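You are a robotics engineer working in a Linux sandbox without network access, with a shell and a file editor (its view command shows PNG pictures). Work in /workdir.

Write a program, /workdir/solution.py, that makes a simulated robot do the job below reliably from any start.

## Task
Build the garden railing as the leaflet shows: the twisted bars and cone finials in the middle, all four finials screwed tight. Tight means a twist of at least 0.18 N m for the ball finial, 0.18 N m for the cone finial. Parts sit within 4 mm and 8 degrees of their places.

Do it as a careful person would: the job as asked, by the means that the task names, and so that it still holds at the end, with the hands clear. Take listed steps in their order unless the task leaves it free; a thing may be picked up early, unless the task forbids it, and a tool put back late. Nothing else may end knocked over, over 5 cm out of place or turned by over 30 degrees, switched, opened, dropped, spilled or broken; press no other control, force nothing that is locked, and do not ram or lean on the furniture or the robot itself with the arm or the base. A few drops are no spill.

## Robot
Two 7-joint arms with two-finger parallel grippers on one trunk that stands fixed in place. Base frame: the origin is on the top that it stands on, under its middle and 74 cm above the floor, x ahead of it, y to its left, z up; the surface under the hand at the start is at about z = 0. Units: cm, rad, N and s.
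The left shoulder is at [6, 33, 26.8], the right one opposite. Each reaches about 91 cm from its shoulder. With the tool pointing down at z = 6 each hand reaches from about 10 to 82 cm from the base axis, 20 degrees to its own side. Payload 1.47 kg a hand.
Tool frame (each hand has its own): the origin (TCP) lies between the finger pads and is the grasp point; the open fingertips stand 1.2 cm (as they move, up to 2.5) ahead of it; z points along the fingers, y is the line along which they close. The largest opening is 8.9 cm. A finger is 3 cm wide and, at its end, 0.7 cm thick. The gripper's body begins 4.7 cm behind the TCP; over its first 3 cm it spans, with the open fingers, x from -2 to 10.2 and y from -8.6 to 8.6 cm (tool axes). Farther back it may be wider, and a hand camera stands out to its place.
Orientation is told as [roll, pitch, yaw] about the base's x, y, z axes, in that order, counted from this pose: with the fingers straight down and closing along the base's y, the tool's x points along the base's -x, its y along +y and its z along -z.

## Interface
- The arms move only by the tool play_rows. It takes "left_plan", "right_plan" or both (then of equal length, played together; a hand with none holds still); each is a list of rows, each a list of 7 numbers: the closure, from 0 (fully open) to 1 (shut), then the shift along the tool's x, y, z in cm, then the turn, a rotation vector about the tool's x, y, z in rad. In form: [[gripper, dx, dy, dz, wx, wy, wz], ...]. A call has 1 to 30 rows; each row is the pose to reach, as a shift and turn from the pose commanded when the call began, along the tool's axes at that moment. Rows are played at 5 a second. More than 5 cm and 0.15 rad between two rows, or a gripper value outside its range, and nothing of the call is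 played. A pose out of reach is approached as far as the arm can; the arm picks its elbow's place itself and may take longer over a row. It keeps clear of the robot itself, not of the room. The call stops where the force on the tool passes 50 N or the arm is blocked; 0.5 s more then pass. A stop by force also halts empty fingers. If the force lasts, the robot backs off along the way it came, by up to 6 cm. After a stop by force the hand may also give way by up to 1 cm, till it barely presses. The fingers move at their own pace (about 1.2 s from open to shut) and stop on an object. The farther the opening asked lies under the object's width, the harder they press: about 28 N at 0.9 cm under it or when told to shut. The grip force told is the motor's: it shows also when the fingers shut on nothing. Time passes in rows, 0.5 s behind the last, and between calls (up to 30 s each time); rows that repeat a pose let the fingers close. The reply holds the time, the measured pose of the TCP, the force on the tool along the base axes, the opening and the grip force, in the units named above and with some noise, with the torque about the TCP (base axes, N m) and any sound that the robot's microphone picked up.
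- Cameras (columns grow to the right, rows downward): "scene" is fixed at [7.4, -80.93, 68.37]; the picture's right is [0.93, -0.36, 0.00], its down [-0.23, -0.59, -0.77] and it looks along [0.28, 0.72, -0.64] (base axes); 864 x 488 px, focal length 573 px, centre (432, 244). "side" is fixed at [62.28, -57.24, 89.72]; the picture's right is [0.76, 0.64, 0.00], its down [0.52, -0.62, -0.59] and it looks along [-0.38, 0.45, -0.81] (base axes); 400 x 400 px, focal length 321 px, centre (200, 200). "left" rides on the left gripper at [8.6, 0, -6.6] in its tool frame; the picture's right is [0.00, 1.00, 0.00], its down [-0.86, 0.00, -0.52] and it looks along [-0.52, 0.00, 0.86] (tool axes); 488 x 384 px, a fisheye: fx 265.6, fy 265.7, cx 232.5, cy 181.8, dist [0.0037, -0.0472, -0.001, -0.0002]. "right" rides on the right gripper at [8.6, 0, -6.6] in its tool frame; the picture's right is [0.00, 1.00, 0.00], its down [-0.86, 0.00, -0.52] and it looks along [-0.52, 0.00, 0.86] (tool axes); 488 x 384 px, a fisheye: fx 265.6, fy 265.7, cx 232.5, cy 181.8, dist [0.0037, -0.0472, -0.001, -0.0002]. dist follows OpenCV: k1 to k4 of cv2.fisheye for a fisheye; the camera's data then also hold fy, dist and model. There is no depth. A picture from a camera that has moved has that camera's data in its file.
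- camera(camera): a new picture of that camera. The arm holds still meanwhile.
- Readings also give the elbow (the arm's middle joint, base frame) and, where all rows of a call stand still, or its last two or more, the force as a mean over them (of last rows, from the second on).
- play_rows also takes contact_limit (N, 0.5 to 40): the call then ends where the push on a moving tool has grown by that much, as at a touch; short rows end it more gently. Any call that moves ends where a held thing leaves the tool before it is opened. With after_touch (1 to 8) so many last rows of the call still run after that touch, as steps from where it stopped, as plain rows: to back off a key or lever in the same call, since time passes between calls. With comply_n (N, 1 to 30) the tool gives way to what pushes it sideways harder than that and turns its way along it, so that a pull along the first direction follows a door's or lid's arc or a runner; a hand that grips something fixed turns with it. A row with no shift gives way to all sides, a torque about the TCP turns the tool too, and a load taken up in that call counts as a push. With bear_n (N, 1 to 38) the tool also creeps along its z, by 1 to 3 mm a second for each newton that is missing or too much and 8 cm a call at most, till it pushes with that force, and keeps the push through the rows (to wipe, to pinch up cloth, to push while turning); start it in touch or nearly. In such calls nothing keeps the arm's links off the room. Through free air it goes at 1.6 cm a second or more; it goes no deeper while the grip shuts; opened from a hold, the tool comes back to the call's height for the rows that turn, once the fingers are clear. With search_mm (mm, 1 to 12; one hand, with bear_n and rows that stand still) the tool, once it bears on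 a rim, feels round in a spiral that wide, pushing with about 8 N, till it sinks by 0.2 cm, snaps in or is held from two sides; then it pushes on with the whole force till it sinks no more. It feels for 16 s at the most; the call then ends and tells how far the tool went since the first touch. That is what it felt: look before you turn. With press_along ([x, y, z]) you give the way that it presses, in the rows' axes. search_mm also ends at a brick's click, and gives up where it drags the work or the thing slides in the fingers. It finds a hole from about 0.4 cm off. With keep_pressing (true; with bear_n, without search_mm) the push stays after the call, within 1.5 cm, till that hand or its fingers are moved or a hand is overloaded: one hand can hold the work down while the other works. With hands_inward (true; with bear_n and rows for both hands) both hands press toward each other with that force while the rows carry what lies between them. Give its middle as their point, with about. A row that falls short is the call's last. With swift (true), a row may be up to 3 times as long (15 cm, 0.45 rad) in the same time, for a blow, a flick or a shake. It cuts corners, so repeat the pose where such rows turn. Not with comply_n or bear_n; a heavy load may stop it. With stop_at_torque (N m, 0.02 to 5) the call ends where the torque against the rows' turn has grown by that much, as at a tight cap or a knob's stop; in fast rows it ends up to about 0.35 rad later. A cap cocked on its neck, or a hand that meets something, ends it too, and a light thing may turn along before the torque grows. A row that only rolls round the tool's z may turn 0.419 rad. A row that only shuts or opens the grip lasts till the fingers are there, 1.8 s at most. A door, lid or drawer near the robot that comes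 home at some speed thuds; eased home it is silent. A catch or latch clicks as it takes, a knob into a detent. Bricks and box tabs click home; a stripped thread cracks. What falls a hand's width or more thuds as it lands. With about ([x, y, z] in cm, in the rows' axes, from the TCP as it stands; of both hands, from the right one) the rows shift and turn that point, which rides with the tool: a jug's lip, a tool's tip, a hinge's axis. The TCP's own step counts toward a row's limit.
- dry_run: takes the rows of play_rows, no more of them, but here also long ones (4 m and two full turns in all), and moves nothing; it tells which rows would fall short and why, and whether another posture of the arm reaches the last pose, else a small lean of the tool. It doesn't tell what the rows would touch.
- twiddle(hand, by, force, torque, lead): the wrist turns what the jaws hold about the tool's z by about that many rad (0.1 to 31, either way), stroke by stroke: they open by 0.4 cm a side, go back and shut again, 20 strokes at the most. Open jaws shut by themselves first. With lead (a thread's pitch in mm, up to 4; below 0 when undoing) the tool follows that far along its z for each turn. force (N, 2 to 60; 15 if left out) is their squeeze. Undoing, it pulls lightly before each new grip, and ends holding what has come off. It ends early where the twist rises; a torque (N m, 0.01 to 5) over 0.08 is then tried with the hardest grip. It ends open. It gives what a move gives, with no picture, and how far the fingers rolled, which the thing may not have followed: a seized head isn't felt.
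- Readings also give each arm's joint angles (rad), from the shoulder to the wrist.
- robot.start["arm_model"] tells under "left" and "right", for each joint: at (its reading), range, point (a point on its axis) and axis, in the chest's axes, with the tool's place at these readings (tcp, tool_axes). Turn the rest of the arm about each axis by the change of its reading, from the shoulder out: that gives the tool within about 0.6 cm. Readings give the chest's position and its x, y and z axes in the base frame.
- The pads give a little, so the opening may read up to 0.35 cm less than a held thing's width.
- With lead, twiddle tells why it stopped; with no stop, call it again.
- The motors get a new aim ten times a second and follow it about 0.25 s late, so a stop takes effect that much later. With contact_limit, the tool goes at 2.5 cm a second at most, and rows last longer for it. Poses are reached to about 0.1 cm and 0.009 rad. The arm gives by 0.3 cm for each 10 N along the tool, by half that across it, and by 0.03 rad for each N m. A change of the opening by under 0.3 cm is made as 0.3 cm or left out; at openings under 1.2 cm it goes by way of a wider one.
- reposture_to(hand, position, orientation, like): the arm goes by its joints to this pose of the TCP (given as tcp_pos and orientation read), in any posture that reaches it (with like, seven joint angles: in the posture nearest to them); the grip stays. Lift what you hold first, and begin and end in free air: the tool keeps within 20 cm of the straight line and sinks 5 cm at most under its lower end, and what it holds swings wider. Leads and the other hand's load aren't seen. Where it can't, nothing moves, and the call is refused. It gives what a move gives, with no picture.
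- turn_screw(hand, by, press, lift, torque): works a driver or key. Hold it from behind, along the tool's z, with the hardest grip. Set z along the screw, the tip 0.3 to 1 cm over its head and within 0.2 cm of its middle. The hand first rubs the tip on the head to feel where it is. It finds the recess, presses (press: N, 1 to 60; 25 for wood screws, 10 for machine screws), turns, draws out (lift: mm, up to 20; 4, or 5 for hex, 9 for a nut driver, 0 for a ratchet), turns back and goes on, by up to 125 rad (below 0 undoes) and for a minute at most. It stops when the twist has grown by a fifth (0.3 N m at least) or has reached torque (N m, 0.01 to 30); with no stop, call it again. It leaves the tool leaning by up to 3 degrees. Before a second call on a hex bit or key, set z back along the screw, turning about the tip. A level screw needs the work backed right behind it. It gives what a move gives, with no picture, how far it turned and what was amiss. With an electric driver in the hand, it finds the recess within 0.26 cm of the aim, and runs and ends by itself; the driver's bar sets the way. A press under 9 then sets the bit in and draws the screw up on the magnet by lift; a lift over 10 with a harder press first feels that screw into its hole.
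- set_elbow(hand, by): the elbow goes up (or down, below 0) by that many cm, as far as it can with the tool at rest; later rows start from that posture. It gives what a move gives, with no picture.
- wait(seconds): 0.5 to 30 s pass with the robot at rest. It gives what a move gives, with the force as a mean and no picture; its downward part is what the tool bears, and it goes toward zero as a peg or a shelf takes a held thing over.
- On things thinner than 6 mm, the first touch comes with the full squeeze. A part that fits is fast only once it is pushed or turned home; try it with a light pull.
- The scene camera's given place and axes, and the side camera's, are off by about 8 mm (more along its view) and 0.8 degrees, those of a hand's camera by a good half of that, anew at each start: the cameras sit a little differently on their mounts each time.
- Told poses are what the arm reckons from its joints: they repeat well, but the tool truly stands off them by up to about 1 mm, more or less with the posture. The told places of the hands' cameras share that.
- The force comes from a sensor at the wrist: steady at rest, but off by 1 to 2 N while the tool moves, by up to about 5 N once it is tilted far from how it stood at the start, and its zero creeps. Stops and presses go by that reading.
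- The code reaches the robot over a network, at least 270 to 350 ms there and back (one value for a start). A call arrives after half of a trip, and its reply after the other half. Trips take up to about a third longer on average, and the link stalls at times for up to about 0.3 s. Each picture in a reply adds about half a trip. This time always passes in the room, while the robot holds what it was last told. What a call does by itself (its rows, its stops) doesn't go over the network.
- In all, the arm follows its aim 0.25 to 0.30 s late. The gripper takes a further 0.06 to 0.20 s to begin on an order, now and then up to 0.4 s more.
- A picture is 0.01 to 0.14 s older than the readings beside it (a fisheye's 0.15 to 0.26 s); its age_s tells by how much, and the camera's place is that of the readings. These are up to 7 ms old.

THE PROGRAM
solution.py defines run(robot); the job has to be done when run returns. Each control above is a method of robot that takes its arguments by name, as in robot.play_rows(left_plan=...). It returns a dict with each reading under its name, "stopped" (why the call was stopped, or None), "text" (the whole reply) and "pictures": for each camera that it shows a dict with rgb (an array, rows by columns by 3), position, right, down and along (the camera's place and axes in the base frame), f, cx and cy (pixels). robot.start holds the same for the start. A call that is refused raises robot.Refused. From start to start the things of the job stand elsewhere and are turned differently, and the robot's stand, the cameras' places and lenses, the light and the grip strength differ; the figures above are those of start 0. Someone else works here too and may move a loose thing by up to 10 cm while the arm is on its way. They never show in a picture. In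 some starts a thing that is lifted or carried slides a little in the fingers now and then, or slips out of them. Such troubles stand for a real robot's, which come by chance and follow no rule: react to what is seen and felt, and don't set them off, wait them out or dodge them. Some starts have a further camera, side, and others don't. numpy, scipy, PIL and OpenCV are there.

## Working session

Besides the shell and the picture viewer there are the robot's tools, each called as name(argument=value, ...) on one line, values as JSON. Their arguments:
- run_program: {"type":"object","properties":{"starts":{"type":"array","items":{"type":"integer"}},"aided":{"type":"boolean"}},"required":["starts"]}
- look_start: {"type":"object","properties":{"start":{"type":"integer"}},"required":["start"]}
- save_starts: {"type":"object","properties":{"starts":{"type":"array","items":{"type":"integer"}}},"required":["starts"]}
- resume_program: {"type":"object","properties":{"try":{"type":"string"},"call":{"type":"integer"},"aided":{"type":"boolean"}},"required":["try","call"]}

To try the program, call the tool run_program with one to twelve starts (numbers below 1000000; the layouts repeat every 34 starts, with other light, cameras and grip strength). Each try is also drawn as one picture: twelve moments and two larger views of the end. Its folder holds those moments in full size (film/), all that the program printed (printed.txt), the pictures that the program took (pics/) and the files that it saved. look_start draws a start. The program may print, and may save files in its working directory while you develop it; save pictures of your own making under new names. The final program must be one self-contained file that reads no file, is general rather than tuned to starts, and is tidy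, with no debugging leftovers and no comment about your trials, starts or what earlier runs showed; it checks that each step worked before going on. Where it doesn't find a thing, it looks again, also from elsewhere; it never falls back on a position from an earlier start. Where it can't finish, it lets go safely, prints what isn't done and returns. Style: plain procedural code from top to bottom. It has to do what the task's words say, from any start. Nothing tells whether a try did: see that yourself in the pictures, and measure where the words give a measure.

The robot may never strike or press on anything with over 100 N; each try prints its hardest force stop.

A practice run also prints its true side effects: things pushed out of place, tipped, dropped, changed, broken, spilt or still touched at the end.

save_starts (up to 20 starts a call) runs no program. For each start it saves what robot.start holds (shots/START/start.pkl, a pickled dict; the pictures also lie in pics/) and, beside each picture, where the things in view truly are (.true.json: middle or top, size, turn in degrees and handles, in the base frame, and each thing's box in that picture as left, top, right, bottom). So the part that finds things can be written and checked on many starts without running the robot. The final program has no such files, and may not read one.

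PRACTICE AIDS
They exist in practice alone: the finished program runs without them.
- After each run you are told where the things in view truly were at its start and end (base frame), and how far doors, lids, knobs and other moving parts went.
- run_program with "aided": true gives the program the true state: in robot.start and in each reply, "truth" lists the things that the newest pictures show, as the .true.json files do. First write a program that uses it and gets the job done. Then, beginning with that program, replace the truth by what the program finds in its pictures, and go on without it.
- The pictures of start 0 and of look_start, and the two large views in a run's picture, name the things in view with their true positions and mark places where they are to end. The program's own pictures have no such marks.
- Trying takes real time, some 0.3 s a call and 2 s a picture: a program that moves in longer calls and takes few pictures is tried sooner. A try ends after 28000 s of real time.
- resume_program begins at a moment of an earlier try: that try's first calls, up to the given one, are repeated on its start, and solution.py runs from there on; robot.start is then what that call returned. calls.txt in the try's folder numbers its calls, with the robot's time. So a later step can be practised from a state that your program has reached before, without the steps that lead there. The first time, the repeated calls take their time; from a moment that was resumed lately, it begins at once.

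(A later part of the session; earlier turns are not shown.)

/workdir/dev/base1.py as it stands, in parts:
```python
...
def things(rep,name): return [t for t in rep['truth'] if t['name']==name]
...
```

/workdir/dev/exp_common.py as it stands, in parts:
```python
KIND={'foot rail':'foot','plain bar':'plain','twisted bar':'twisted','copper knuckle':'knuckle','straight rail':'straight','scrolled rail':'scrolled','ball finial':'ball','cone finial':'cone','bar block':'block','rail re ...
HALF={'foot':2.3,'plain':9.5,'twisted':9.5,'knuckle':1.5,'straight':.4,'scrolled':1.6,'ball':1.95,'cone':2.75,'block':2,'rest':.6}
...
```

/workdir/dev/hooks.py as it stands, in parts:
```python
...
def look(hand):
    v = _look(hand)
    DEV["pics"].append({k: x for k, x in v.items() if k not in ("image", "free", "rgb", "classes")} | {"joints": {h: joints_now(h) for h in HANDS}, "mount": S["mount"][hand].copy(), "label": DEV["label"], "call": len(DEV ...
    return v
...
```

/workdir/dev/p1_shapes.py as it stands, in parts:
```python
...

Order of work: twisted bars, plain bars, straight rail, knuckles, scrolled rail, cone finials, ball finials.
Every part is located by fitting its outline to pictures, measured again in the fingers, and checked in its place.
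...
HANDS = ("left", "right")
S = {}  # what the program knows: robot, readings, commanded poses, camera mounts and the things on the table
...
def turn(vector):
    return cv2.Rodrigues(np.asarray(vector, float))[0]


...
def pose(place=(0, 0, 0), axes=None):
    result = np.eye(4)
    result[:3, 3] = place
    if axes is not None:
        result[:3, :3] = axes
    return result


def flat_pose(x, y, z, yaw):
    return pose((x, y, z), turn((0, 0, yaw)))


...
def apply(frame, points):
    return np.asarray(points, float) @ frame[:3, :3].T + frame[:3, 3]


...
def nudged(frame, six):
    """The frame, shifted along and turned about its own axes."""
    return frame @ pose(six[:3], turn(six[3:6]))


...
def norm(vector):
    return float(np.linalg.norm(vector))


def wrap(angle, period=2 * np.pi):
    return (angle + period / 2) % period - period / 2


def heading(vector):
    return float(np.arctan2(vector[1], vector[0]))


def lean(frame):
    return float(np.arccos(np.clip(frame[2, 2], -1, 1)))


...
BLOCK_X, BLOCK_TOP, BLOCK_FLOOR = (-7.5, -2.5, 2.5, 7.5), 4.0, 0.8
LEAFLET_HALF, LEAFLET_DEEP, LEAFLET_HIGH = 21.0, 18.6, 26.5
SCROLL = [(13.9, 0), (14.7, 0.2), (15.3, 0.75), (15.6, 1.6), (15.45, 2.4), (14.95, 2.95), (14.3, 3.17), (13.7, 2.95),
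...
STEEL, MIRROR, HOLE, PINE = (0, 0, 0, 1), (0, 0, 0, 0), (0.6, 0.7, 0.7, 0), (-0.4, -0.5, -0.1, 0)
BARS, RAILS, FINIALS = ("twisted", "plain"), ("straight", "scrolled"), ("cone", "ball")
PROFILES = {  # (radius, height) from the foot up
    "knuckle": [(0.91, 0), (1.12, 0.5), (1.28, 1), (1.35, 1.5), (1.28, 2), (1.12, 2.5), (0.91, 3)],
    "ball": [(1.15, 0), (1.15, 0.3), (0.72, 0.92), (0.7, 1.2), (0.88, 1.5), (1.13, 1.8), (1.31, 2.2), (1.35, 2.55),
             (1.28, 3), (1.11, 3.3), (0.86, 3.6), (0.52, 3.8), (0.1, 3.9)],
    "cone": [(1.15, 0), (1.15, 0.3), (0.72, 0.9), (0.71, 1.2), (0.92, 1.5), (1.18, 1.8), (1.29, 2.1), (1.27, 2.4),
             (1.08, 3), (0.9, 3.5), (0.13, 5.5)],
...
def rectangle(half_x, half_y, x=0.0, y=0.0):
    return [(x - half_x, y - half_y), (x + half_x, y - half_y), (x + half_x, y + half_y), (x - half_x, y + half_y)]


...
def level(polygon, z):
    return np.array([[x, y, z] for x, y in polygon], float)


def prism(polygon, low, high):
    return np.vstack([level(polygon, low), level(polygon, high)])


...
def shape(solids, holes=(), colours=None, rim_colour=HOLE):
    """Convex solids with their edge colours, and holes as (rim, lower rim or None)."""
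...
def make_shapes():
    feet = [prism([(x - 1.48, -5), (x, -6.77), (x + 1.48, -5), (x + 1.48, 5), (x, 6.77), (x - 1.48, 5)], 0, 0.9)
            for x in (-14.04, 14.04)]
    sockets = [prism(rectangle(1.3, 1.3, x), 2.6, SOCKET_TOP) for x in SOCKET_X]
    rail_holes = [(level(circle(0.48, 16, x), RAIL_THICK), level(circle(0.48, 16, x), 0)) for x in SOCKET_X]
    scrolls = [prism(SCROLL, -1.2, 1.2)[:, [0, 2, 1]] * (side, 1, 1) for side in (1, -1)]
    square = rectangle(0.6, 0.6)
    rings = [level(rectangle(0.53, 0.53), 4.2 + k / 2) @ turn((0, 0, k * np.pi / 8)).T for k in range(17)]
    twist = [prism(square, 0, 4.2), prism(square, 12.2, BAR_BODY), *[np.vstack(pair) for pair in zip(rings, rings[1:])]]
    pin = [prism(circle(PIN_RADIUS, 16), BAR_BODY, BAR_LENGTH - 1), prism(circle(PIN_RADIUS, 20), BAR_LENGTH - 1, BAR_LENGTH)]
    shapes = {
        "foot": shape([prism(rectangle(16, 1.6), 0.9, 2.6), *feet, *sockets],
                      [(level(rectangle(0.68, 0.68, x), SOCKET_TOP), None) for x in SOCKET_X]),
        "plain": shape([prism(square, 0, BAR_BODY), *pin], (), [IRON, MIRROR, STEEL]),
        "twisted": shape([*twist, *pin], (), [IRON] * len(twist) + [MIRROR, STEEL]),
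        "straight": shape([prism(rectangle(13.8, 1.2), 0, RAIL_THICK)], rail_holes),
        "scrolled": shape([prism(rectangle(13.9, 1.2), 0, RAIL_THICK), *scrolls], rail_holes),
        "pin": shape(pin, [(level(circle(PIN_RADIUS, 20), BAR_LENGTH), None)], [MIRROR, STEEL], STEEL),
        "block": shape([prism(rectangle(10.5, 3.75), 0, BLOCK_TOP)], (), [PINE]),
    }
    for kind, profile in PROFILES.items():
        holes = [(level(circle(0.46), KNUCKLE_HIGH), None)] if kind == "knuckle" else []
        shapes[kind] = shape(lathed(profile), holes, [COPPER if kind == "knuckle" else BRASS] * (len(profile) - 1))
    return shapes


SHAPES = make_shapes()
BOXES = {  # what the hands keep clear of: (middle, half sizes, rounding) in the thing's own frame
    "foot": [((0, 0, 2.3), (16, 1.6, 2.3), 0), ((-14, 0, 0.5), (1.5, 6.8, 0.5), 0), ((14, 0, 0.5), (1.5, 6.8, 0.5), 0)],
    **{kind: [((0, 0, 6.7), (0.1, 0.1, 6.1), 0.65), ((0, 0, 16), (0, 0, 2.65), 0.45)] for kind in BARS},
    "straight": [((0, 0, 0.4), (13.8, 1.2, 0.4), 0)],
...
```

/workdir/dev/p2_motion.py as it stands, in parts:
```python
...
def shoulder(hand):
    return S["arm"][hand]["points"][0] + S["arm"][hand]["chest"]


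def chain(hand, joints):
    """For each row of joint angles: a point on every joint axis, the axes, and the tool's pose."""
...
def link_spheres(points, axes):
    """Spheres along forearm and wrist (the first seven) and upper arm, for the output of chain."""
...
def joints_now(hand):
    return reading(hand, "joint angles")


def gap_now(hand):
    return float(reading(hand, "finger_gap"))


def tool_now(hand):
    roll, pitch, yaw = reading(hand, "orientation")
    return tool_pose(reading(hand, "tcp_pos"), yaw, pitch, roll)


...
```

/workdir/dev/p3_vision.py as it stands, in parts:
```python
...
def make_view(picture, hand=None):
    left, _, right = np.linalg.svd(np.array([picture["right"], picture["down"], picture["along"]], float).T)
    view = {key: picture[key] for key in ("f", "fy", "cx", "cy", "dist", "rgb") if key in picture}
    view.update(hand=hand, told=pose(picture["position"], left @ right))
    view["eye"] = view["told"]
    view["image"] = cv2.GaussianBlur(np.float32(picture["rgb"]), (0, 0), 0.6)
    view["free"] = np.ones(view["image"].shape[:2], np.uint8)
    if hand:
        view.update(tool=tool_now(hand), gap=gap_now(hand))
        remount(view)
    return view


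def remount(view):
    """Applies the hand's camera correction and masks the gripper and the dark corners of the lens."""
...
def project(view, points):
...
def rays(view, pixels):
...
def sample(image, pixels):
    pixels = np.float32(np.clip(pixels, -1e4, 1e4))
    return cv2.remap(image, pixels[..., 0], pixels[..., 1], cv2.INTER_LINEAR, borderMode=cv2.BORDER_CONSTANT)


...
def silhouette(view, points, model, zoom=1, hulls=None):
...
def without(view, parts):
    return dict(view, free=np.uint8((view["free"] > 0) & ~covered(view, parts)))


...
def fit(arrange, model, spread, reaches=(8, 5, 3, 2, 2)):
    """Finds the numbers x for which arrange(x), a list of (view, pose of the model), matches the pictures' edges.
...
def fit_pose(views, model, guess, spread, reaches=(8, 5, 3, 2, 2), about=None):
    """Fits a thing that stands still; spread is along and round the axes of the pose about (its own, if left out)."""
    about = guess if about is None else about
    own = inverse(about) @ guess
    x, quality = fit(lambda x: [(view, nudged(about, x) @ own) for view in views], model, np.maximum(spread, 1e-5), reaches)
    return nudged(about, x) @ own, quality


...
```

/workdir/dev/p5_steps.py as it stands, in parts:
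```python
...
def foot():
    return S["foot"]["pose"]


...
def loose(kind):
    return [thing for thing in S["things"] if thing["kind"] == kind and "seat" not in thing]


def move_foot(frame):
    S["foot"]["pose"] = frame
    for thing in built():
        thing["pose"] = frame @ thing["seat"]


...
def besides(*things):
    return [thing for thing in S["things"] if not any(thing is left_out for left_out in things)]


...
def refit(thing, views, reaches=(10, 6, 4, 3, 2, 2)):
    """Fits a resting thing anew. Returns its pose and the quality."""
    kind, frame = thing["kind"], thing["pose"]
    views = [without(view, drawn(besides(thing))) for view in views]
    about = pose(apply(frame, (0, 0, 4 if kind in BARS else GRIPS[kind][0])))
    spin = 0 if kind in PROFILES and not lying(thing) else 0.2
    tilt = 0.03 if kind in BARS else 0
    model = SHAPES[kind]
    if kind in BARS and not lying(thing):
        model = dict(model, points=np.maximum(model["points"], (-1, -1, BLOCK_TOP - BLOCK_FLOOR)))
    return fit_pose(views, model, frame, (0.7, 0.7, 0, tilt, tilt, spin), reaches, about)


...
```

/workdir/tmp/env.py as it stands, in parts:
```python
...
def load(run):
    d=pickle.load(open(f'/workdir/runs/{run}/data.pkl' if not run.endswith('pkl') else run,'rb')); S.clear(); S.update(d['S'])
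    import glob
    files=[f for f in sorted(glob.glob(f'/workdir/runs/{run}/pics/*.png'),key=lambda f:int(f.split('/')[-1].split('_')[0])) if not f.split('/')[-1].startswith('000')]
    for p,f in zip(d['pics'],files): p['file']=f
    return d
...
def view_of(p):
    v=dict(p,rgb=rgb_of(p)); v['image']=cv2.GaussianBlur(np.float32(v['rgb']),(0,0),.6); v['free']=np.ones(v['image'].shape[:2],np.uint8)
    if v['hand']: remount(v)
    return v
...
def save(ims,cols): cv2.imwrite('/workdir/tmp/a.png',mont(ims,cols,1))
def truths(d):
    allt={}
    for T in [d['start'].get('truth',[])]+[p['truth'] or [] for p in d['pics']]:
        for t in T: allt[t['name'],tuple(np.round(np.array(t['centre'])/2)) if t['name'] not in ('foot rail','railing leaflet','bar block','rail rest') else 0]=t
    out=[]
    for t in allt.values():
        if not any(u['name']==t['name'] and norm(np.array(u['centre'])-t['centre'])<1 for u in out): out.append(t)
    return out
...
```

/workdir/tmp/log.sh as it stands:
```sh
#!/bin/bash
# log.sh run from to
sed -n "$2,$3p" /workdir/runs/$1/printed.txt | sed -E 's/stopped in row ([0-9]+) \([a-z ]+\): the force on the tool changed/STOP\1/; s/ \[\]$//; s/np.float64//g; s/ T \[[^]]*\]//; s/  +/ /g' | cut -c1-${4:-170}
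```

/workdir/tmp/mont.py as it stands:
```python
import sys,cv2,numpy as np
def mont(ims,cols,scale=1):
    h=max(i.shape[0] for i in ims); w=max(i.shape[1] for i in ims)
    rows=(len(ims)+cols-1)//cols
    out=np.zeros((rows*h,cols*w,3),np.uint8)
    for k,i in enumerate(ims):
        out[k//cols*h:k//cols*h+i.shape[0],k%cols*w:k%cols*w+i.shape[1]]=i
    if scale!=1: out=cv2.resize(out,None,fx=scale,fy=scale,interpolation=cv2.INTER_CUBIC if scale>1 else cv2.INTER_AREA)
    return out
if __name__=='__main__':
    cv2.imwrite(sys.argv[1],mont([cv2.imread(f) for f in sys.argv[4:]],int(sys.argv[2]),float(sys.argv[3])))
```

```bash
cd /workdir && cat > dev/p4_find.py <<'E'


# ---------------------------------------------------------------- finding things in the pictures

CELL, CORNER = 0.5, np.array([-15.0, -90.0])
CELLS = CORNER + CELL * np.stack(np.indices((230, 330)), -1)
TINTS = ("iron", "copper", "brass", "wood", "paper", "light")
TINT_OF = {"knuckle": "copper", "ball": "brass", "cone": "brass"}
SHEET = [(-9.65, 0.0), (3.75, 26.5)]  # lower and upper edge of the leaning leaflet: (depth, height)
TEMPLATES = {  # (tint, height, patch, weight) in the thing's own frame
    "foot": [("iron", 2.6, rectangle(15.5, 1.2), 0.5),
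             *[("iron", 1.3, rectangle(1.1, 1.4, x, y), 0.125) for x in (-14, 14) for y in (-3.9, 3.9)],
             *[("iron", 1.3, rectangle(10.5, 0.7, 0, y), -0.4) for y in (-4, 4)],
             *[("iron", 1.3, rectangle(0.6, 4, x), -0.1) for x in (-17.8, 17.8)]],
    **{kind: [("iron", 1.3, rectangle(12, 0.8), 0.6), *[("iron", 1.3, rectangle(0.8, 0.8, x), 0.2) for x in (1.1 - end, end - 1.1)],
              *[("iron", 1.3, rectangle(13, 0.4, 0, y), -0.4) for y in (-2.7, 2.7)],
              *[("iron", 1.3, rectangle(0.7, 0.8, x), -0.2) for x in (-end - 1.3, end + 1.3)]]
       for kind, end in (("straight", 13.8), ("scrolled", 15.6))},
    "block": [*[("light", 4, rectangle(10, 0.7, 0, y), 0.7) for y in (-2.7, 2.7)],
              *[("light", 4, rectangle(0.5, 3.2, x), 0.3) for x in (-9.6, 9.6)],
              *[("light", 4, rectangle(10, 0.5, 0, y), -0.7) for y in (-4.7, 4.7)],
              *[("light", 4, rectangle(0.5, 3.2, x), -0.3) for x in (-11.5, 11.5)],
              ("wood", 4, rectangle(12, 5), 0.5), *[("iron", 9, rectangle(0.5, 0.5, x), 0.15) for x in BLOCK_X]],
    "leaflet": [("paper", 1.3, rectangle(20, 0.4, 0, -8.4), 0.4), ("wood", 0, rectangle(20, 0.6, 0, -10.9), 0.3),
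                *[("paper", z, rectangle(0.5, 1.2, x, -9.65 + z / 2), 0.1) for z in (4, 9, 20) for x in (-20.2, 20.2)],
                *[("paper", z, rectangle(0.5, 1.2, x, -9.65 + z / 2), -0.1) for z in (4, 9, 20) for x in (-22.2, 22.2)]],
}
POSTURES = {  # how a round part can rest: (lean, height of its foot, height of its middle on the part)
    "knuckle": [(0, 0, 1.5), (np.pi / 2, 1.35, 1.5)], "ball": [(0, 0, 2.0), (1.52, 1.2, 2.0)], "cone": [(0, 0, 2.1), (1.76, 1.7, 2.1)]}


def tints(view):
    """How much each pixel looks like each material, judged against the wood of the table."""
    if "tints" not in view:
        logs = np.log(view["image"] + 6)
        tone = np.stack([logs[..., 1], logs[..., 0] - logs[..., 1], logs[..., 1] - logs[..., 2]], -1)
        seen = tone[::4, ::4][view["free"][::4, ::4] > 0]
        warmth = seen[:, 1] / 2 + seen[:, 2]
        wood = np.percentile(warmth, 80)
        for _ in range(3):
            near = abs(warmth - wood) < 0.12
            wood = np.median(warmth[near])
        light, red, yellow = np.moveaxis(tone - np.median(seen[near], 0), -1, 0)
        grey, dark = np.clip(-(red / 2 + yellow + 0.08) / 0.17, 0, 1), np.clip(-(light + 0.45) / 0.4, 0, 1)
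        copper, brass = np.clip((red - yellow / 4 - 0.07) / 0.12, 0, 1), np.clip((yellow - 1.3 * red - 0.12) / 0.15, 0, 1)
        paper, coloured = grey * np.clip((light + 0.15) / 0.3, 0, 1), np.maximum(copper, brass)
        iron = np.maximum(grey * np.clip((0.35 - light) / 0.3, 0, 1), dark) * (1 - coloured)
        view["tints"] = dict(zip(TINTS, (iron, copper, brass, (1 - grey) * (1 - coloured), paper, np.clip(light, -0.6, 0.6))))
    return view["tints"]


def unblocked(view):
    """The view without the robot's own body and, once it is known, the leaflet."""
    balls = [(0, 0, 4, 5), (-3, 0, 10, 6), *[(-6, 0, z, 5) for z in range(16, 70, 7)]]
    for hand in HANDS:
        points, axes, tools = chain(hand, view["joints"][hand][None])
        centres, radii = link_spheres(points, axes)
        balls += [(*shoulder(hand)[:2], z, 5.8) for z in range(3, 34, 4)] + list(np.column_stack([centres[0], radii]))
        if hand != view["hand"]:
            balls += [(*apply(tools[0], (2, 0, z)), 8.5) for z in (-2, -10, -20)]
    balls = np.array(balls)
    out = balls[:, :3] - view["eye"][:3, 3]
    limits = np.sqrt(np.maximum((out ** 2).sum(1) - balls[:, 3] ** 2, 0))
    sight = rays(view, np.stack(np.indices(view["free"].shape)[::-1], -1)[2::4, 2::4])
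    hidden = cv2.resize(np.uint8((sight @ out.T > limits).any(-1)), view["free"].shape[::-1], interpolation=cv2.INTER_NEAREST)
    tints(view)
    return without(dict(view, free=view["free"] & (1 - hidden)), drawn(of_kind("leaflet")))


def charter(views):
    """Returns chart(tint, height): the tint on a level plane, as the mean of the views, in cells."""
    sights, charts = {}, {}

    def chart(tint, height):
        if height not in sights:
            points = np.dstack([CELLS, np.full(CELLS.shape[:2], height)])
            sights[height] = []
            for view in views:
                pixels = np.float32(project(view, points))
                nearness = (40 / np.linalg.norm(points - view["eye"][:3, 3], axis=2)) ** 2
                sights[height].append((pixels, np.float32(sample(view["free"], pixels) * nearness)))
        if (tint, height) not in charts:
            total = sum(weight * (1 if tint == "seen" else sample(view["tints"][tint], pixels))
                        for view, (pixels, weight) in zip(views, sights[height]))
            charts[tint, height] = total if tint == "seen" else total / (chart("seen", height) + 0.1)
        return charts[tint, height]

    return chart


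def patch_mask(polygon, frame, size, corner):
    corners = (apply(frame, level(polygon, 0))[:, 1::-1] - corner[::-1]) / CELL
    fine = cv2.fillPoly(np.zeros(np.array(size) * 3, np.float32), [np.int32(np.round((corners * 3 + 1) * 16))], 1, cv2.LINE_8, 4)
    return cv2.resize(fine, size[::-1], interpolation=cv2.INTER_AREA)


def match(chart, template, allowed, turns=np.pi, count=60):
    """The level pose, among the allowed cells, at which a template fits the charts best, and its score."""
    reach = int(max(np.hypot(*np.array(patch).T).max() for _, _, patch, _ in template) / CELL) + 2
    best = (None, -np.inf)
    for yaw in np.arange(count) * turns / count:
        kernels = {}
        for tint, height, patch, weight in template:
            mask = patch_mask(patch, flat_pose(0, 0, 0, yaw), (2 * reach + 1,) * 2, np.full(2, -reach * CELL))
            kernels[tint, height] = kernels.get((tint, height), 0) + mask * weight / mask.sum()
        score = sum(cv2.filter2D(chart(*key), -1, kernel, borderType=cv2.BORDER_CONSTANT) for key, kernel in kernels.items())
        cell = np.unravel_index(np.argmax(np.where(allowed, score, -9)), score.shape)
        if score[cell] > best[1]:
            best = (flat_pose(*CELLS[cell], 0, yaw), float(score[cell]))
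    return best


def outside(things, half_y=2.2):
    """The cells of the table that are off the middle lines of these long things."""
    far, right, left = S["edges"]
    allowed = (CELLS[..., 0] > -10) & (CELLS[..., 0] < far) & (CELLS[..., 1] > right) & (CELLS[..., 1] < left)
    for thing in things:
        allowed &= patch_mask(rectangle(19, half_y), thing["pose"], allowed.shape, CORNER) < 0.5
    return allowed


def table_edges(chart):
    """Where the table ends ahead of the robot, to its right and to its left."""
    seen = np.minimum(chart("seen", 0), 0.3)
    wood, edges = chart("wood", 0) * seen, []
    for axis, band, start, step in ((0, slice(90, 270), 120, 1), (1, slice(40, 160), 110, -1), (1, slice(40, 160), 250, 1)):
        share = np.moveaxis(wood, axis, 0)[:, band].sum(1) / (np.moveaxis(seen, axis, 0)[:, band].sum(1) + 1e-6)
        bare = np.flatnonzero(share[start::step] < 0.4)
        edges.append(CORNER[axis] + CELL * (start + step * (bare[0] if len(bare) else len(share[start::step]))))
    return edges


def nearest_views(views, point, count):
    """The views that show the point best."""
    def badness(view):
        around = point + np.array([(0, 0, 0), (2, 0, 0), (-2, 0, 0), (0, 2, 0), (0, -2, 0)])
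        hidden = 1 - sample(view["free"], project(view, around)[None]).mean()
        return norm(view["eye"][:3, 3] - point) * (1 + 4 * hidden)
    return sorted(views, key=badness)[:count]


def overlap(views, kind, frame):
    """How well a part's silhouettes agree with the pixels of its colour there (intersection over union)."""
    both = either = 1e-6
    for view in views:
        mask = silhouette(view, apply(frame, SHAPES[kind]["points"]), SHAPES[kind])
        x, y, width, height = cv2.boundingRect(mask)
        rim = int(0.3 * min(width, height)) + 1
        window = np.s_[max(y - rim, 0):y + height + rim, max(x - rim, 0):x + width + rim]
        mask, tint, free = mask[window], tints(view)[TINT_OF[kind]][window], view["free"][window]
        both, either = both + (np.minimum(mask, tint) * free).sum(), either + (np.maximum(mask, tint) * free).sum()
    return both / either


def refit(kind, frame, views, reaches=(8, 5, 3, 2, 2)):
    """Fits a resting thing anew. Returns its pose and the quality."""
    model, about = SHAPES[kind], flat_pose(*apply(frame, (0, 0, MIDDLES[kind])), heading(frame[:3, 0]))
    if kind in RAILS:
        spread = (0.7, 0.7, 0.3, 0.1, 0.02, 0.1)
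    elif kind in BARS and lean(frame) < 0.3:
        spread, about = (0.7, 0.7, 0, 0.03, 0.03, 0.01), pose(apply(frame, (0, 0, 2)))
        model = dict(model, points=np.maximum(model["points"], (-1, -1, BLOCK_TOP - BLOCK_FLOOR)))
    else:
        spread = (0.7, 0.7, 0, 0, 0, 0.2 * (kind not in PROFILES or lean(frame) > 0.3))
    return fit_pose(views, model, frame, spread, reaches, about)


def identify(kinds, spot, views):
    """Which of the round parts lies or stands at the spot, and how. Returns (score, kind, pose)."""
    found = []
    for kind in kinds:
        for tilt, rise, middle in POSTURES[kind]:
            frames = [flat_pose(*spot[:2], rise, yaw) @ pose((-middle * np.sin(tilt), 0, 0), turn((0, tilt, 0)))
                      for yaw in np.arange(12 if tilt else 1) * np.pi / 6]
            frames.sort(key=lambda frame: -overlap(views, kind, frame))
            for frame in frames[:1] + [frame for frame in frames if frame[:3, 2] @ frames[0][:3, 2] < -0.4][:1]:
                frame, quality = refit(kind, frame, views, (5, 3, 2, 2))
                found.append((0.7 * overlap(views, kind, frame) + 0.3 * quality, kind, frame))
    debug("identify", [(kind[0] + "ls"[lean(frame) < .3], round(float(score), 2)) for score, kind, frame in found])
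    return max(found, key=lambda entry: entry[0])


def peaks(values, allowed, count, least):
    """The middles of the strongest blobs of a chart."""
    values, found = cv2.GaussianBlur(values, (0, 0), 1.2) * allowed, []
    while len(found) < count and values.max() > least:
        spot = CELLS[np.unravel_index(values.argmax(), values.shape)]
        for _ in range(3):
            weight = np.maximum(values - 0.4 * values.max(), 0) * (np.linalg.norm(CELLS - spot, axis=2) < 2.6)
            spot = (CELLS * weight[..., None]).sum((0, 1)) / weight.sum()
        found.append(np.r_[spot, 1.3])
        values[np.linalg.norm(CELLS - spot, axis=2) < 3.0] = 0
    return found


def find_round_parts(chart, views):
    for tint, kinds in (("copper", ["knuckle"]), ("brass", FINIALS)):
        for spot in peaks(chart(tint, 1.3), outside([]), sum(map(missing, kinds)) + 2, 0.2):
            wanted = [kind for kind in kinds if missing(kind)]
            if wanted:
                score, kind, frame = identify(kinds, spot, nearest_views(views, spot, 4))
                if score > 0.5 and kind in wanted:
                    S["things"].append({"kind": kind, "pose": frame})


def find_rails(chart, views):
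    while any(map(missing, RAILS)):
        allowed = outside([S["foot"], *loose("straight"), *loose("scrolled")])
        (frame, score), kind = max([(match(chart, TEMPLATES[kind], allowed), kind) for kind in RAILS if missing(kind)], key=lambda entry: entry[0][1])
        near = nearest_views(views, frame[:3, 3], 5)
        guesses = [frame @ pose((0, 0, z), turn((roll, 0, 0))) for z, roll in ((0, 0), (1.2, 0), (0.8, 0.6), (0.8, -0.6))]
        fits = [refit(kind, guess, near, (4, 3, 2, 2)) for guess in guesses]
        frame, quality = max(fits, key=lambda entry: entry[1])
        debug("rail", kind, round(score, 2), [round(q, 2) for _, q in fits])
        if score < 0.35 or quality < 0.4:
            return
        S["things"].append({"kind": kind, "pose": frame})


def find_bars(chart, views):
    frame, score = match(chart, TEMPLATES["block"], outside([S["foot"]], 4))
    near = nearest_views(views, frame[:3, 3], 5)
    frame, quality = refit("block", frame, near)
    debug("block", round(score, 2), round(quality, 2))
    if score < 0.5:
        return
    S["things"].append({"kind": "block", "pose": frame})
    for x in BLOCK_X:
        fits = [(*refit(kind, frame @ pose((x, 0, BLOCK_FLOOR)), near, (3, 2, 2)), kind) for kind in BARS]
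        debug("bar", x, [round(q, 2) for _, q, _ in fits])
        found, quality, kind = max(fits, key=lambda entry: entry[1])
        S["things"].append({"kind": kind, "pose": found})
E
python3 - <<'E'
p='/workdir/dev/p1_shapes.py'; s=open(p).read()
s=s.replace('''        "block": shape([prism(rectangle(10.5, 3.75), 0, BLOCK_TOP)], (), [PINE]),
''','''        "block": shape([prism(rectangle(10.5, 3.75), 0, BLOCK_TOP)], (), [STEEL]),
        "leaflet": shape([np.array([(x, y, z) for x in (-21, 21) for y, z in LEAFLET_SIDE])], (), [STEEL]),
''')
s=s.replace("LEAFLET_HALF, LEAFLET_DEEP, LEAFLET_HIGH = 21.0, 18.6, 26.5","LEAFLET_SIDE = [(-9.65, 0), (3.75, 26.5), (3.8, 26.4)]")
s=s.replace('''SHAPES = make_shapes()
''','''SHAPES = make_shapes()
COUNTS = {"twisted": 2, "plain": 2, "straight": 1, "scrolled": 1, "knuckle": 4, "cone": 2, "ball": 2}
MIDDLES = {"foot": 0, "block": 0, "leaflet": 0, "twisted": 8, "plain": 8, "straight": 0.4, "scrolled": 0.4, "knuckle": 1.5, "ball": 2, "cone": 2.1}
''')
open(p,'w').write(s)
p='/workdir/dev/p3_vision.py'; s=open(p).read()
s=s.replace("view.update(tool=tool_now(hand), gap=gap_now(hand))","view.update(tool=tool_now(hand), gap=gap_now(hand), joints={each: joints_now(each) for each in HANDS})")
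open(p,'w').write(s)
p='/workdir/dev/hooks.py'; s=open(p).read()
s=s.replace('"classes")','"tints")')
open(p,'w').write(s)
E
cat > tmp/f1.py <<'E'
exec(open('/workdir/tmp/env.py').read())
exec(open('/workdir/dev/p4_find.py').read())
def of_kind(k): return [t for t in S['things'] if t['kind']==k]
def missing(k): return COUNTS[k]-len(of_kind(k))
def drawn(things): return [(SHAPES[t['kind']],t['pose']) for t in things]
def debug(*a): print('   ',*a)
ims=[]
for s in map(int,sys.argv[1:]):
    d=load(f'012_start{s}'); T=truths(d); S['things']=[]; S['mount']={h:np.zeros(6) for h in HANDS}
    V=[view_of(p) for p in d['pics'] if p['label']=='over']; t0=time.time()
    U=[unblocked(v) for v in V]; chart=charter(U); S['edges']=(100,-90,75)
    fr,sc=match(chart,TEMPLATES['leaflet'],outside([]),2*np.pi,90)
    fr2,q=refit('leaflet',fr,U)
    t=[t for t in T if t['name']=='railing leaflet']; print(s,len(V),'leaf',fr[:2,3],round(np.degrees(heading(fr[:3,0]))),round(sc,2),fr2[:2,3],round(np.degrees(heading(fr2[:3,0]))),round(q,2),[(x['centre'],x['yaw']) for x in t])
    S['things']=[{'kind':'leaflet','pose':fr2}]
    ims+=[chart('paper',1.3)]
    U=[unblocked(v) for v in V]; chart=charter(U); S['edges']=table_edges(chart)
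    fr,sc=match(chart,TEMPLATES['foot'],outside([])); t=[t for t in T if t['name']=='foot rail'][0]
    print('  edges',S['edges'],'foot',fr[:2,3]-t['centre'][:2],round(wrap(np.degrees(heading(fr[:3,0]))-t['yaw'],180)),round(sc,2),round(time.time()-t0,1))
    ims+=[chart('wood',0),chart('iron',1.3),chart('light',4)+.5,chart('iron',9),chart('copper',1.3)+chart('brass',1.3)]
save([cv2.cvtColor(np.uint8(np.clip(i,0,1)*255)[::-1,::-1],cv2.COLOR_GRAY2BGR) for i in ims],6)
E
python3 tmp/f1.py 136 138 142 153
```

```text
136 8 leaf [66.  3.] -92 0.94 [66.41   2.806] -90 0.49 [([65.9, 3.0, 13.3], -90.0)]
  edges [np.float64(78.0), np.float64(-68.5), np.float64(73.0)] foot [-0.2 -0.2] 2 0.78 1.9
138 8 leaf [65.   3.5] -88 1.1 [65.382  3.695] -86 0.52 [([65.3, 3.3, 13.3], -86.0)]
  edges [np.float64(78.5), np.float64(-78.0), np.float64(62.5)] foot [-0.2  0.2] -1 0.92 2.0
142 8 leaf [ 65. -11.] -92 1.11 [ 65.441 -11.194] -92 0.56 [([65.0, -11.3, 13.3], -93.0)]
  edges [np.float64(78.5), np.float64(-88.0), np.float64(53.5)] foot [0. 0.] 0 0.92 2.0
153 8 leaf [ 41.5 -36.5] 180 1.12 [ 41.117 -36.842] -180 0.49 [([41.5, -36.6, 13.3], -180.0)]
  edges [np.float64(100.0), np.float64(-49.5), np.float64(41.0)] foot [0.  0.4] 0 0.91 2.0
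```

View /workdir/tmp/a.png

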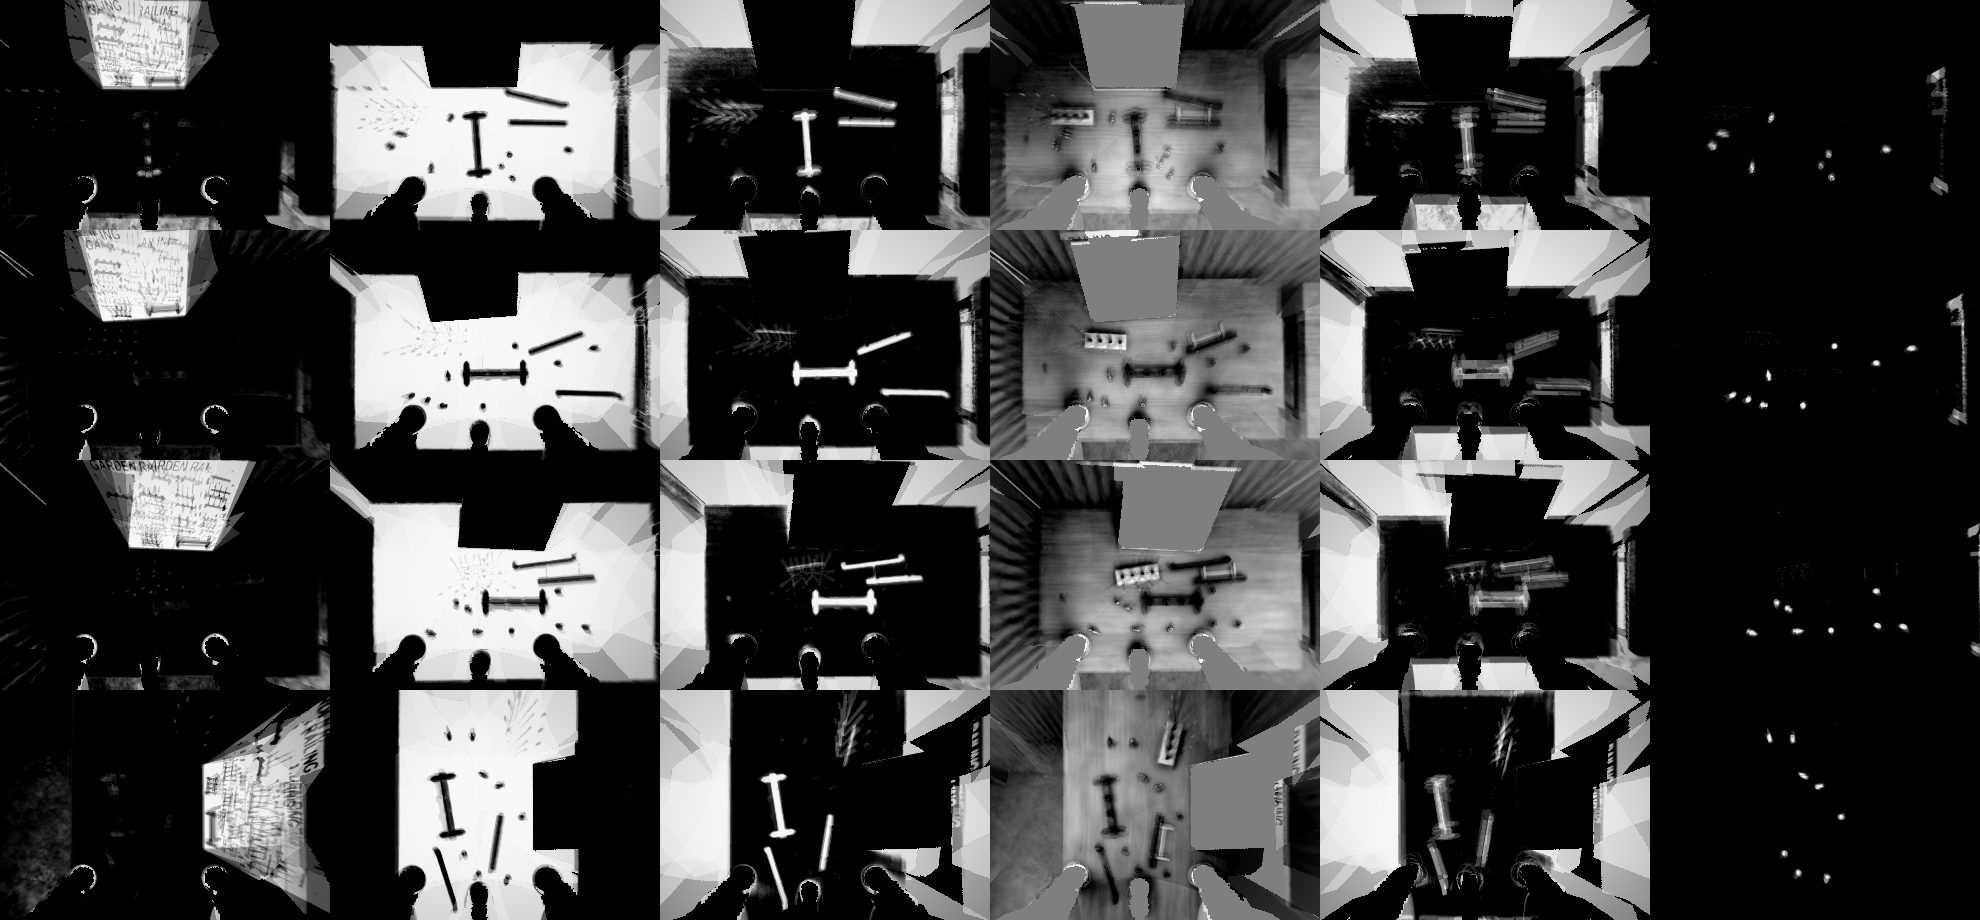

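```bash
cd /workdir && python3 - <<'E'
p='/workdir/dev/p1_shapes.py'; s=open(p).read()
s=s.replace("LEAFLET_SIDE = [(-9.65, 0), (3.75, 26.5), (3.8, 26.4)]","LEAFLET_SIDE = [(-9.5, 0.1), (9.1, 26.5), (9.3, 26.3)]")
open(p,'w').write(s)
p='/workdir/dev/p4_find.py'; s=open(p).read()
s=s.replace("-9.65 + z / 2","0.7 * z - 9.5").replace('''SHEET = [(-9.65, 0.0), (3.75, 26.5)]  # lower and upper edge of the leaning leaflet: (depth, height)
''','')
s=s.replace('rectangle(20, 0.4, 0, -8.4)','rectangle(20, 0.4, 0, -8.1)')
s+='''

def calibrate(views):
    """Fits the foot and the mounts of both hand cameras to the views. Returns the quality."""
    clear = [without(view, drawn(besides(S["foot"]))) for view in views]
    start = foot()

    def arrange(x):
        frame = nudged(start, (x[0], x[1], 0, 0, 0, x[2]))
        return [(dict(view, eye=nudged(view["told"], S["mount"][view["hand"]] + x[3:].reshape(2, 6)[HANDS.index(view["hand"])])), frame)
                for view in clear]

    x, quality = fit(arrange, SHAPES["foot"], [1, 1, 0.1] + ([0.4] * 3 + [0.01] * 3) * 2, (10, 7, 5, 3, 2, 2))
    move_foot(arrange(x)[0][1])
    for hand, change in zip(HANDS, x[3:].reshape(2, 6)):
        S["mount"][hand] = S["mount"][hand] + change
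    for view in views:
        remount(view)
    return quality
'''
open(p,'w').write(s)
E
cat > tmp/f2.py <<'E'
exec(open('/workdir/tmp/env.py').read())
exec(open('/workdir/dev/p4_find.py').read())
def of_kind(k): return [t for t in S['things'] if t['kind']==k]
def missing(k): return COUNTS[k]-len(of_kind(k))
def drawn(things): return [(SHAPES[t['kind']],t['pose']) for t in things]
LOG=[]
def debug(*a): LOG.append(a)
for s in map(int,sys.argv[2:]):
    LOG.clear()
    d=load(f'012_start{s}'); T=truths(d); S['things']=[]; m0=S['mount']; S['mount']={h:np.zeros(6) for h in HANDS}
    V=[view_of(p) for p in d['pics'] if p['label']=='over']; t0=time.time()
    U=[unblocked(v) for v in V]; chart=charter(U); S['edges']=(100,-90,75)
    fr,sc=match(chart,TEMPLATES['leaflet'],outside([]),2*np.pi,90)
    fr2,q=refit('leaflet',fr,U)
    S['things']=[{'kind':'leaflet','pose':fr2}]
    U=[unblocked(v) for v in V]; chart=charter(U); S['edges']=table_edges(chart)
    fr,sc2=match(chart,TEMPLATES['foot'],outside([])); S['foot']={'kind':'foot','pose':fr}; S['things'].append(S['foot'])
    qc=calibrate(V)
    if 'c' in sys.argv[1]:
        V+=[view_of(p) for p in d['pics'] if p['label']=='cal']; qc=calibrate(V)
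    U=[unblocked(v) for v in V]; chart=charter(U)
    find_bars(chart,U); find_rails(chart,U); find_round_parts(chart,U)
    print(s,'leaf',round(sc,2),round(q,2),'foot',round(sc2,2),round(qc,2),np.array(S['edges']),'t',round(time.time()-t0),'miss',[k for k in COUNTS if missing(k)])
    errs={}
    for th in S['things']:
        k=th['kind']; c=apply(th['pose'],(0,0,{**HALF,'leaflet':13.3}[k]))
        c_=[t for t in T if {**KIND,'railing leaflet':'leaflet'}[t['name']]==k]
        if not c_: continue
        t=min(c_,key=lambda t:norm(c-t['centre'])); e=norm(c-t['centre']); dl=abs(np.degrees(lean(th['pose']))-t['tilt'])
        errs[k]=max(errs.get(k,0),round(e,1))
        if e>.6 or dl>6: print('    BAD',k,c,t['centre'],round(np.degrees(lean(th['pose']))),t['tilt'])
    print('   ',errs)
    if 'v' in sys.argv[1]:
        for l in LOG: print('     ',*l)
E
python3 tmp/f2.py v 136 | sed 's/np.float64//g'; (python3 tmp/f2.py x 137 138 139 140 141 > tmp/o1.txt 2>&1 & python3 tmp/f2.py x 142 144 145 153 157 158 > tmp/o2.txt 2>&1; wait); cat tmp/o1.txt tmp/o2.txt | tr -d "'"
```

```text
136 leaf 0.99 0.43 foot 0.78 0.91 [ 78.  -68.5  73. ] t 7 miss ['twisted', 'plain']
    BAD block [41.621 34.59   2.   ] [41.8, 33.7, 2.0] 0 0
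    BAD plain [41.772 41.326 10.3  ] [41.8, 36.2, 10.3] 0 0
    {'leaflet': 0.5, 'foot': 0.1, 'block': 0.9, 'plain': 5.1, 'twisted': 0.1, 'straight': 0.2, 'scrolled': 0.2, 'knuckle': 0.4, 'ball': 0.2, 'cone': 0.2}
      block 1.64 0.64
      bar -7.5 [0.66, 0.89]
      bar -2.5 [0.82, 0.7]
      bar 2.5 [0.58, 0.74]
      bar 7.5 [0.78, 0.78]
      rail straight 0.93 [0.69, 0.69, 0.66, 0.67]
      rail scrolled 0.91 [0.81, 0.8, 0.79, 0.69]
      identify [('ks', 0.8), ('kl', 0.72), ('kl', 0.72)]
      identify [('ks', 0.68), ('kl', 0.53), ('kl', 0.53)]
      identify [('ks', 0.66), ('kl', 0.54), ('kl', 0.54)]
      identify [('ks', 0.56), ('kl', 0.45), ('kl', 0.45)]
      identify [('cs', 0.49), ('cl', 0.59), ('cl', 0.63), ('bs', 0.49), ('bl', 0.78), ('bl', 0.61)]
      identify [('cs', 0.51), ('cl', 0.74), ('cl', 0.6), ('bs', 0.54), ('bl', 0.56), ('bl', 0.66)]
      identify [('cs', 0.48), ('cl', 0.73), ('cl', 0.61), ('bs', 0.42), ('bl', 0.64), ('bl', 0.55)]
      identify [('cs', 0.61), ('cl', 0.65), ('cl', 0.53), ('bs', 0.59), ('bl', 0.77), ('bl', 0.57)]
137 leaf 1.09 0.49 foot 0.9 0.95 [ 77.5 -78.   62.5] t 6 miss []
    {leaflet: 0.4, foot: 0, block: 0.1, plain: 0.1, twisted: 0.1, straight: 0.1, scrolled: 0.1, knuckle: 0.1, ball: 0.1, cone: 0}
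138 leaf 1.15 0.58 foot 0.92 0.94 [ 78.5 -78.   62.5] t 6 miss [twisted, plain]
    BAD plain [44.066 14.501 10.3  ] [44.4, 19.4, 10.3] 0 0
    {leaflet: 0.3, foot: 0, block: 0.1, plain: 4.9, twisted: 0.1, straight: 0.1, scrolled: 0.1, knuckle: 0.2, cone: 0.1, ball: 0.2}
139 leaf 1.04 0.43 foot 0.84 0.95 [ 77.5 -82.   57.5] t 6 miss []
    BAD leaflet [ 60.526 -16.12   13.3  ] [61.2, -16.5, 13.3] 0 0
    {leaflet: 0.8, foot: 0.1, block: 0, plain: 0.1, twisted: 0.1, straight: 0.1, scrolled: 0.2, knuckle: 0.1, cone: 0.2, ball: 0.1}
140 leaf 1.05 0.45 foot 0.88 0.94 [ 73.  -83.   58.5] t 7 miss [twisted, plain]
    BAD plain [41.97  14.961 10.3  ] [42.3, 9.9, 10.3] 0 0
    {leaflet: 0.4, foot: 0, block: 0.1, plain: 5.1, twisted: 0.2, straight: 0.1, scrolled: 0.2, knuckle: 0.2, ball: 0.1, cone: 0.2}
141 leaf 1.03 0.54 foot 0.88 0.9 [ 78. -78.  63.] t 7 miss []
    {leaflet: 0.4, foot: 0.1, block: 0.1, plain: 0.1, twisted: 0.1, straight: 0.1, scrolled: 0.1, knuckle: 0.3, ball: 0.2, cone: 0.2}
142 leaf 1.11 0.6 foot 0.92 0.96 [ 78.5 -88.   53.5] t 6 miss []
    {leaflet: 0.5, foot: 0.1, block: 0, plain: 0, twisted: 0.1, straight: 0.1, scrolled: 0.2, knuckle: 0.2, cone: 0.2, ball: 0.2}
144 leaf 1.16 0.51 foot 0.88 0.94 [ 78.  -77.5  63. ] t 6 miss []
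    {leaflet: 0.2, foot: 0.1, block: 0.1, plain: 0.1, twisted: 0.1, straight: 0.1, scrolled: 0.1, knuckle: 0.2, cone: 0.1, ball: 0.1}
145 leaf 1.05 0.41 foot 0.81 0.91 [ 78.  -77.5  63.5] t 7 miss []
    {leaflet: 0.3, foot: 0.1, block: 0, plain: 0.1, twisted: 0.1, straight: 0.1, scrolled: 0.1, knuckle: 0.2, ball: 0.1, cone: 0.1}
153 leaf 1.05 0.44 foot 0.91 0.89 [100.  -49.5  41. ] t 7 miss [twisted, plain]
    BAD plain [ 80.255 -17.168  10.3  ] [75.2, -15.9, 10.3] 0 0
    {leaflet: 0.2, foot: 0, block: 0.1, plain: 5.2, twisted: 0.1, straight: 0.1, scrolled: 0.3, knuckle: 0.2, ball: 0.1, cone: 0.1}
157 leaf 1.02 0.52 foot 0.83 0.95 [ 72.5 -82.5  57.5] t 7 miss []
    BAD leaflet [ 60.707 -11.839  13.3  ] [61.4, -10.9, 13.3] 0 0
    {leaflet: 1.2, foot: 0.2, block: 0.2, plain: 0.2, twisted: 0.2, straight: 0.3, scrolled: 0.5, knuckle: 0.3, cone: 0.2, ball: 0.2}
158 leaf 1.03 0.47 foot 0.93 0.93 [ 78.  -88.5  53.5] t 7 miss []
    BAD leaflet [ 66.766 -21.757  13.3  ] [66.6, -20.9, 13.3] 0 0
    {leaflet: 0.9, foot: 0.1, block: 0.1, plain: 0.1, twisted: 0.1, straight: 0.1, scrolled: 0.1, knuckle: 0.1, ball: 0.1, cone: 0.1}
```

```bash
cd /workdir && python3 - <<'E'
import pickle
d=pickle.load(open('runs/010_start0/data.pkl','rb'))
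for r in d['log']:
    if r['call']=='twiddle': print(r['left_tcp_pos'],r['left_orientation'],r['left_wrist_torque'],r['left_finger_gap'],r['left_joint angles'][6],r['stopped'],[l for l in r['text'].split('\n') if not l.startswith(('clock','left','right','chest'))],[k for k in r if not k.startswith(('left','right','chest'))] if r['clock']>1200 else '')
E
tmp/log.sh 010_start0 111 200 130 | grep -E " (over|in|pin|seat|T) " | tail -22
```

```text
[32.15, 1.41, 23.11] [0.004, 0.007, 1.677] [0.06, -0.02, 0.01] 3.89 -0.606 None ['fingers rolled: 9.407', 'strokes: 4'] 
[31.97, 1.44, 23.11] [-0.002, 0.014, 1.698] [0.04, -0.05, 0.01] 3.84 -0.618 None ['fingers rolled: 9.407', 'strokes: 5'] 
[32.04, 1.5, 23.22] [-0.009, 0.014, 1.719] [0.04, -0.01, 0.01] 3.84 -0.606 None ['fingers rolled: 9.407', 'strokes: 5'] 
[31.92, 1.51, 23.31] [-0.005, 0.019, 1.742] [0.02, 0.03, 0.01] 3.84 -0.595 None ['fingers rolled: 9.407', 'strokes: 5'] 
[31.83, 1.52, 23.48] [-0.014, 0.024, 1.754] [0.0, -0.01, 0.02] 3.84 -0.581 None ['fingers rolled: 9.407', 'strokes: 5'] 
[31.82, 1.57, 23.73] [-0.01, 0.036, 1.772] [0.01, -0.03, 0.01] 3.89 -0.574 None ['fingers rolled: 9.407', 'strokes: 5'] 
[31.73, 1.41, 24.02] [-0.016, 0.037, 1.786] [0.04, 0.01, 0.02] 3.89 -0.553 None ['fingers rolled: 9.407', 'strokes: 5'] 
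[24.28, 1.02, 23.64] [0.002, 0.03, 1.672] [-0.02, -0.01, 0.01] 3.96 -0.511 None ['fingers rolled: 9.407', 'strokes: 5'] 
[24.3, 1.03, 23.4] [0.007, 0.032, 1.689] [-0.04, -0.03, 0.03] 3.96 -0.531 None ['fingers rolled: 9.407', 'strokes: 5'] 
[24.22, 1.19, 23.26] [0.016, 0.035, 1.712] [0.0, -0.06, 0.02] 3.96 -0.531 None ['fingers rolled: 9.407', 'strokes: 5'] 
[24.28, 1.22, 23.1] [0.039, 0.033, 1.737] [-0.01, -0.07, 0.03] 4.04 -0.527 None ['fingers rolled: 9.407', 'strokes: 5'] ['stopped', 'text', 'clock', 'fingers rolled', 'strokes', 'truth', 'call', 'args']
[24.15, 1.25, 23.1] [0.047, 0.019, 2.105] [-0.05, -0.06, 0.03] 4.04 -0.178 the twist at the wrist rose to the torque asked for ['fingers rolled: 0.541', 'strokes: 2', 'stopped: the twist at the wrist rose to the torque asked for'] ['stopped', 'text', 'clock', 'fingers rolled', 'strokes', 'truth', 'call', 'args']
[540 #324] seat [-0.055 -0.12 0. ] 0.87
[540 #324] pin [ 0.004 0.02 -0. ] 0.3
[545 #327] over [-0.026 0.036]
[550 #329] in -0.87 [16.24, 0.3, 22.41] [0.0, 0.0, 0.07] F [-0.1, -0.3, -1.0] gap 2.59 28.2 
[555 #330] down 0.12 [16.28, 0.38, 18.6] [0.0, 0.0, 0.07] F [-0.7, -0.7, 1.1] gap 2.59 28.0 stopped in row 18 (right hand): the fo
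[591 #354] seat [-0.09 0.057 0. ] 0.52
[591 #354] pin [-0.008 -0.05 -0.003] 0.39
[595 #357] over [-0.008 0.032]
[598 #359] in 0.05 [28.32, 1.18, 22.87] [0.004, 0.003, -3.066] F [-0.5, -0.5, -4.6] gap 2.4 28.0 STOP8
[605 #361] search -1.69 [28.23, 1.45, 21.13] [0.008, 0.003, -3.061] F [-0.6, -0.9, -3.6] gap 2.4 27.6 stopped in row 3 (right hand
[729 #441] seat [0.156 0.072 0. ] 0.74
[729 #441] pin [-0.068 -0.037 -0.001] 0.25
[734 #444] over [-0.009 0.025]
[739 #446] in -0.84 [32.21, 1.39, 23.14] [0.0, 0.0, -1.489] F [0.3, -0.2, 0.0] gap 2.59 27.6 
[1052 #485] seat [ 0.031 -0.145 0. ] 0.51
[1052 #485] pin [-0.017 0.144 -0.003] 0.56
[1056 #488] over [-0.005 0.018]
[1059 #490] in 0.03 [24.19, 1.03, 23.77] [0.0, 0.019, 1.646] F [0.4, -0.1, -1.1] gap 2.68 27.7 STOP6 
```

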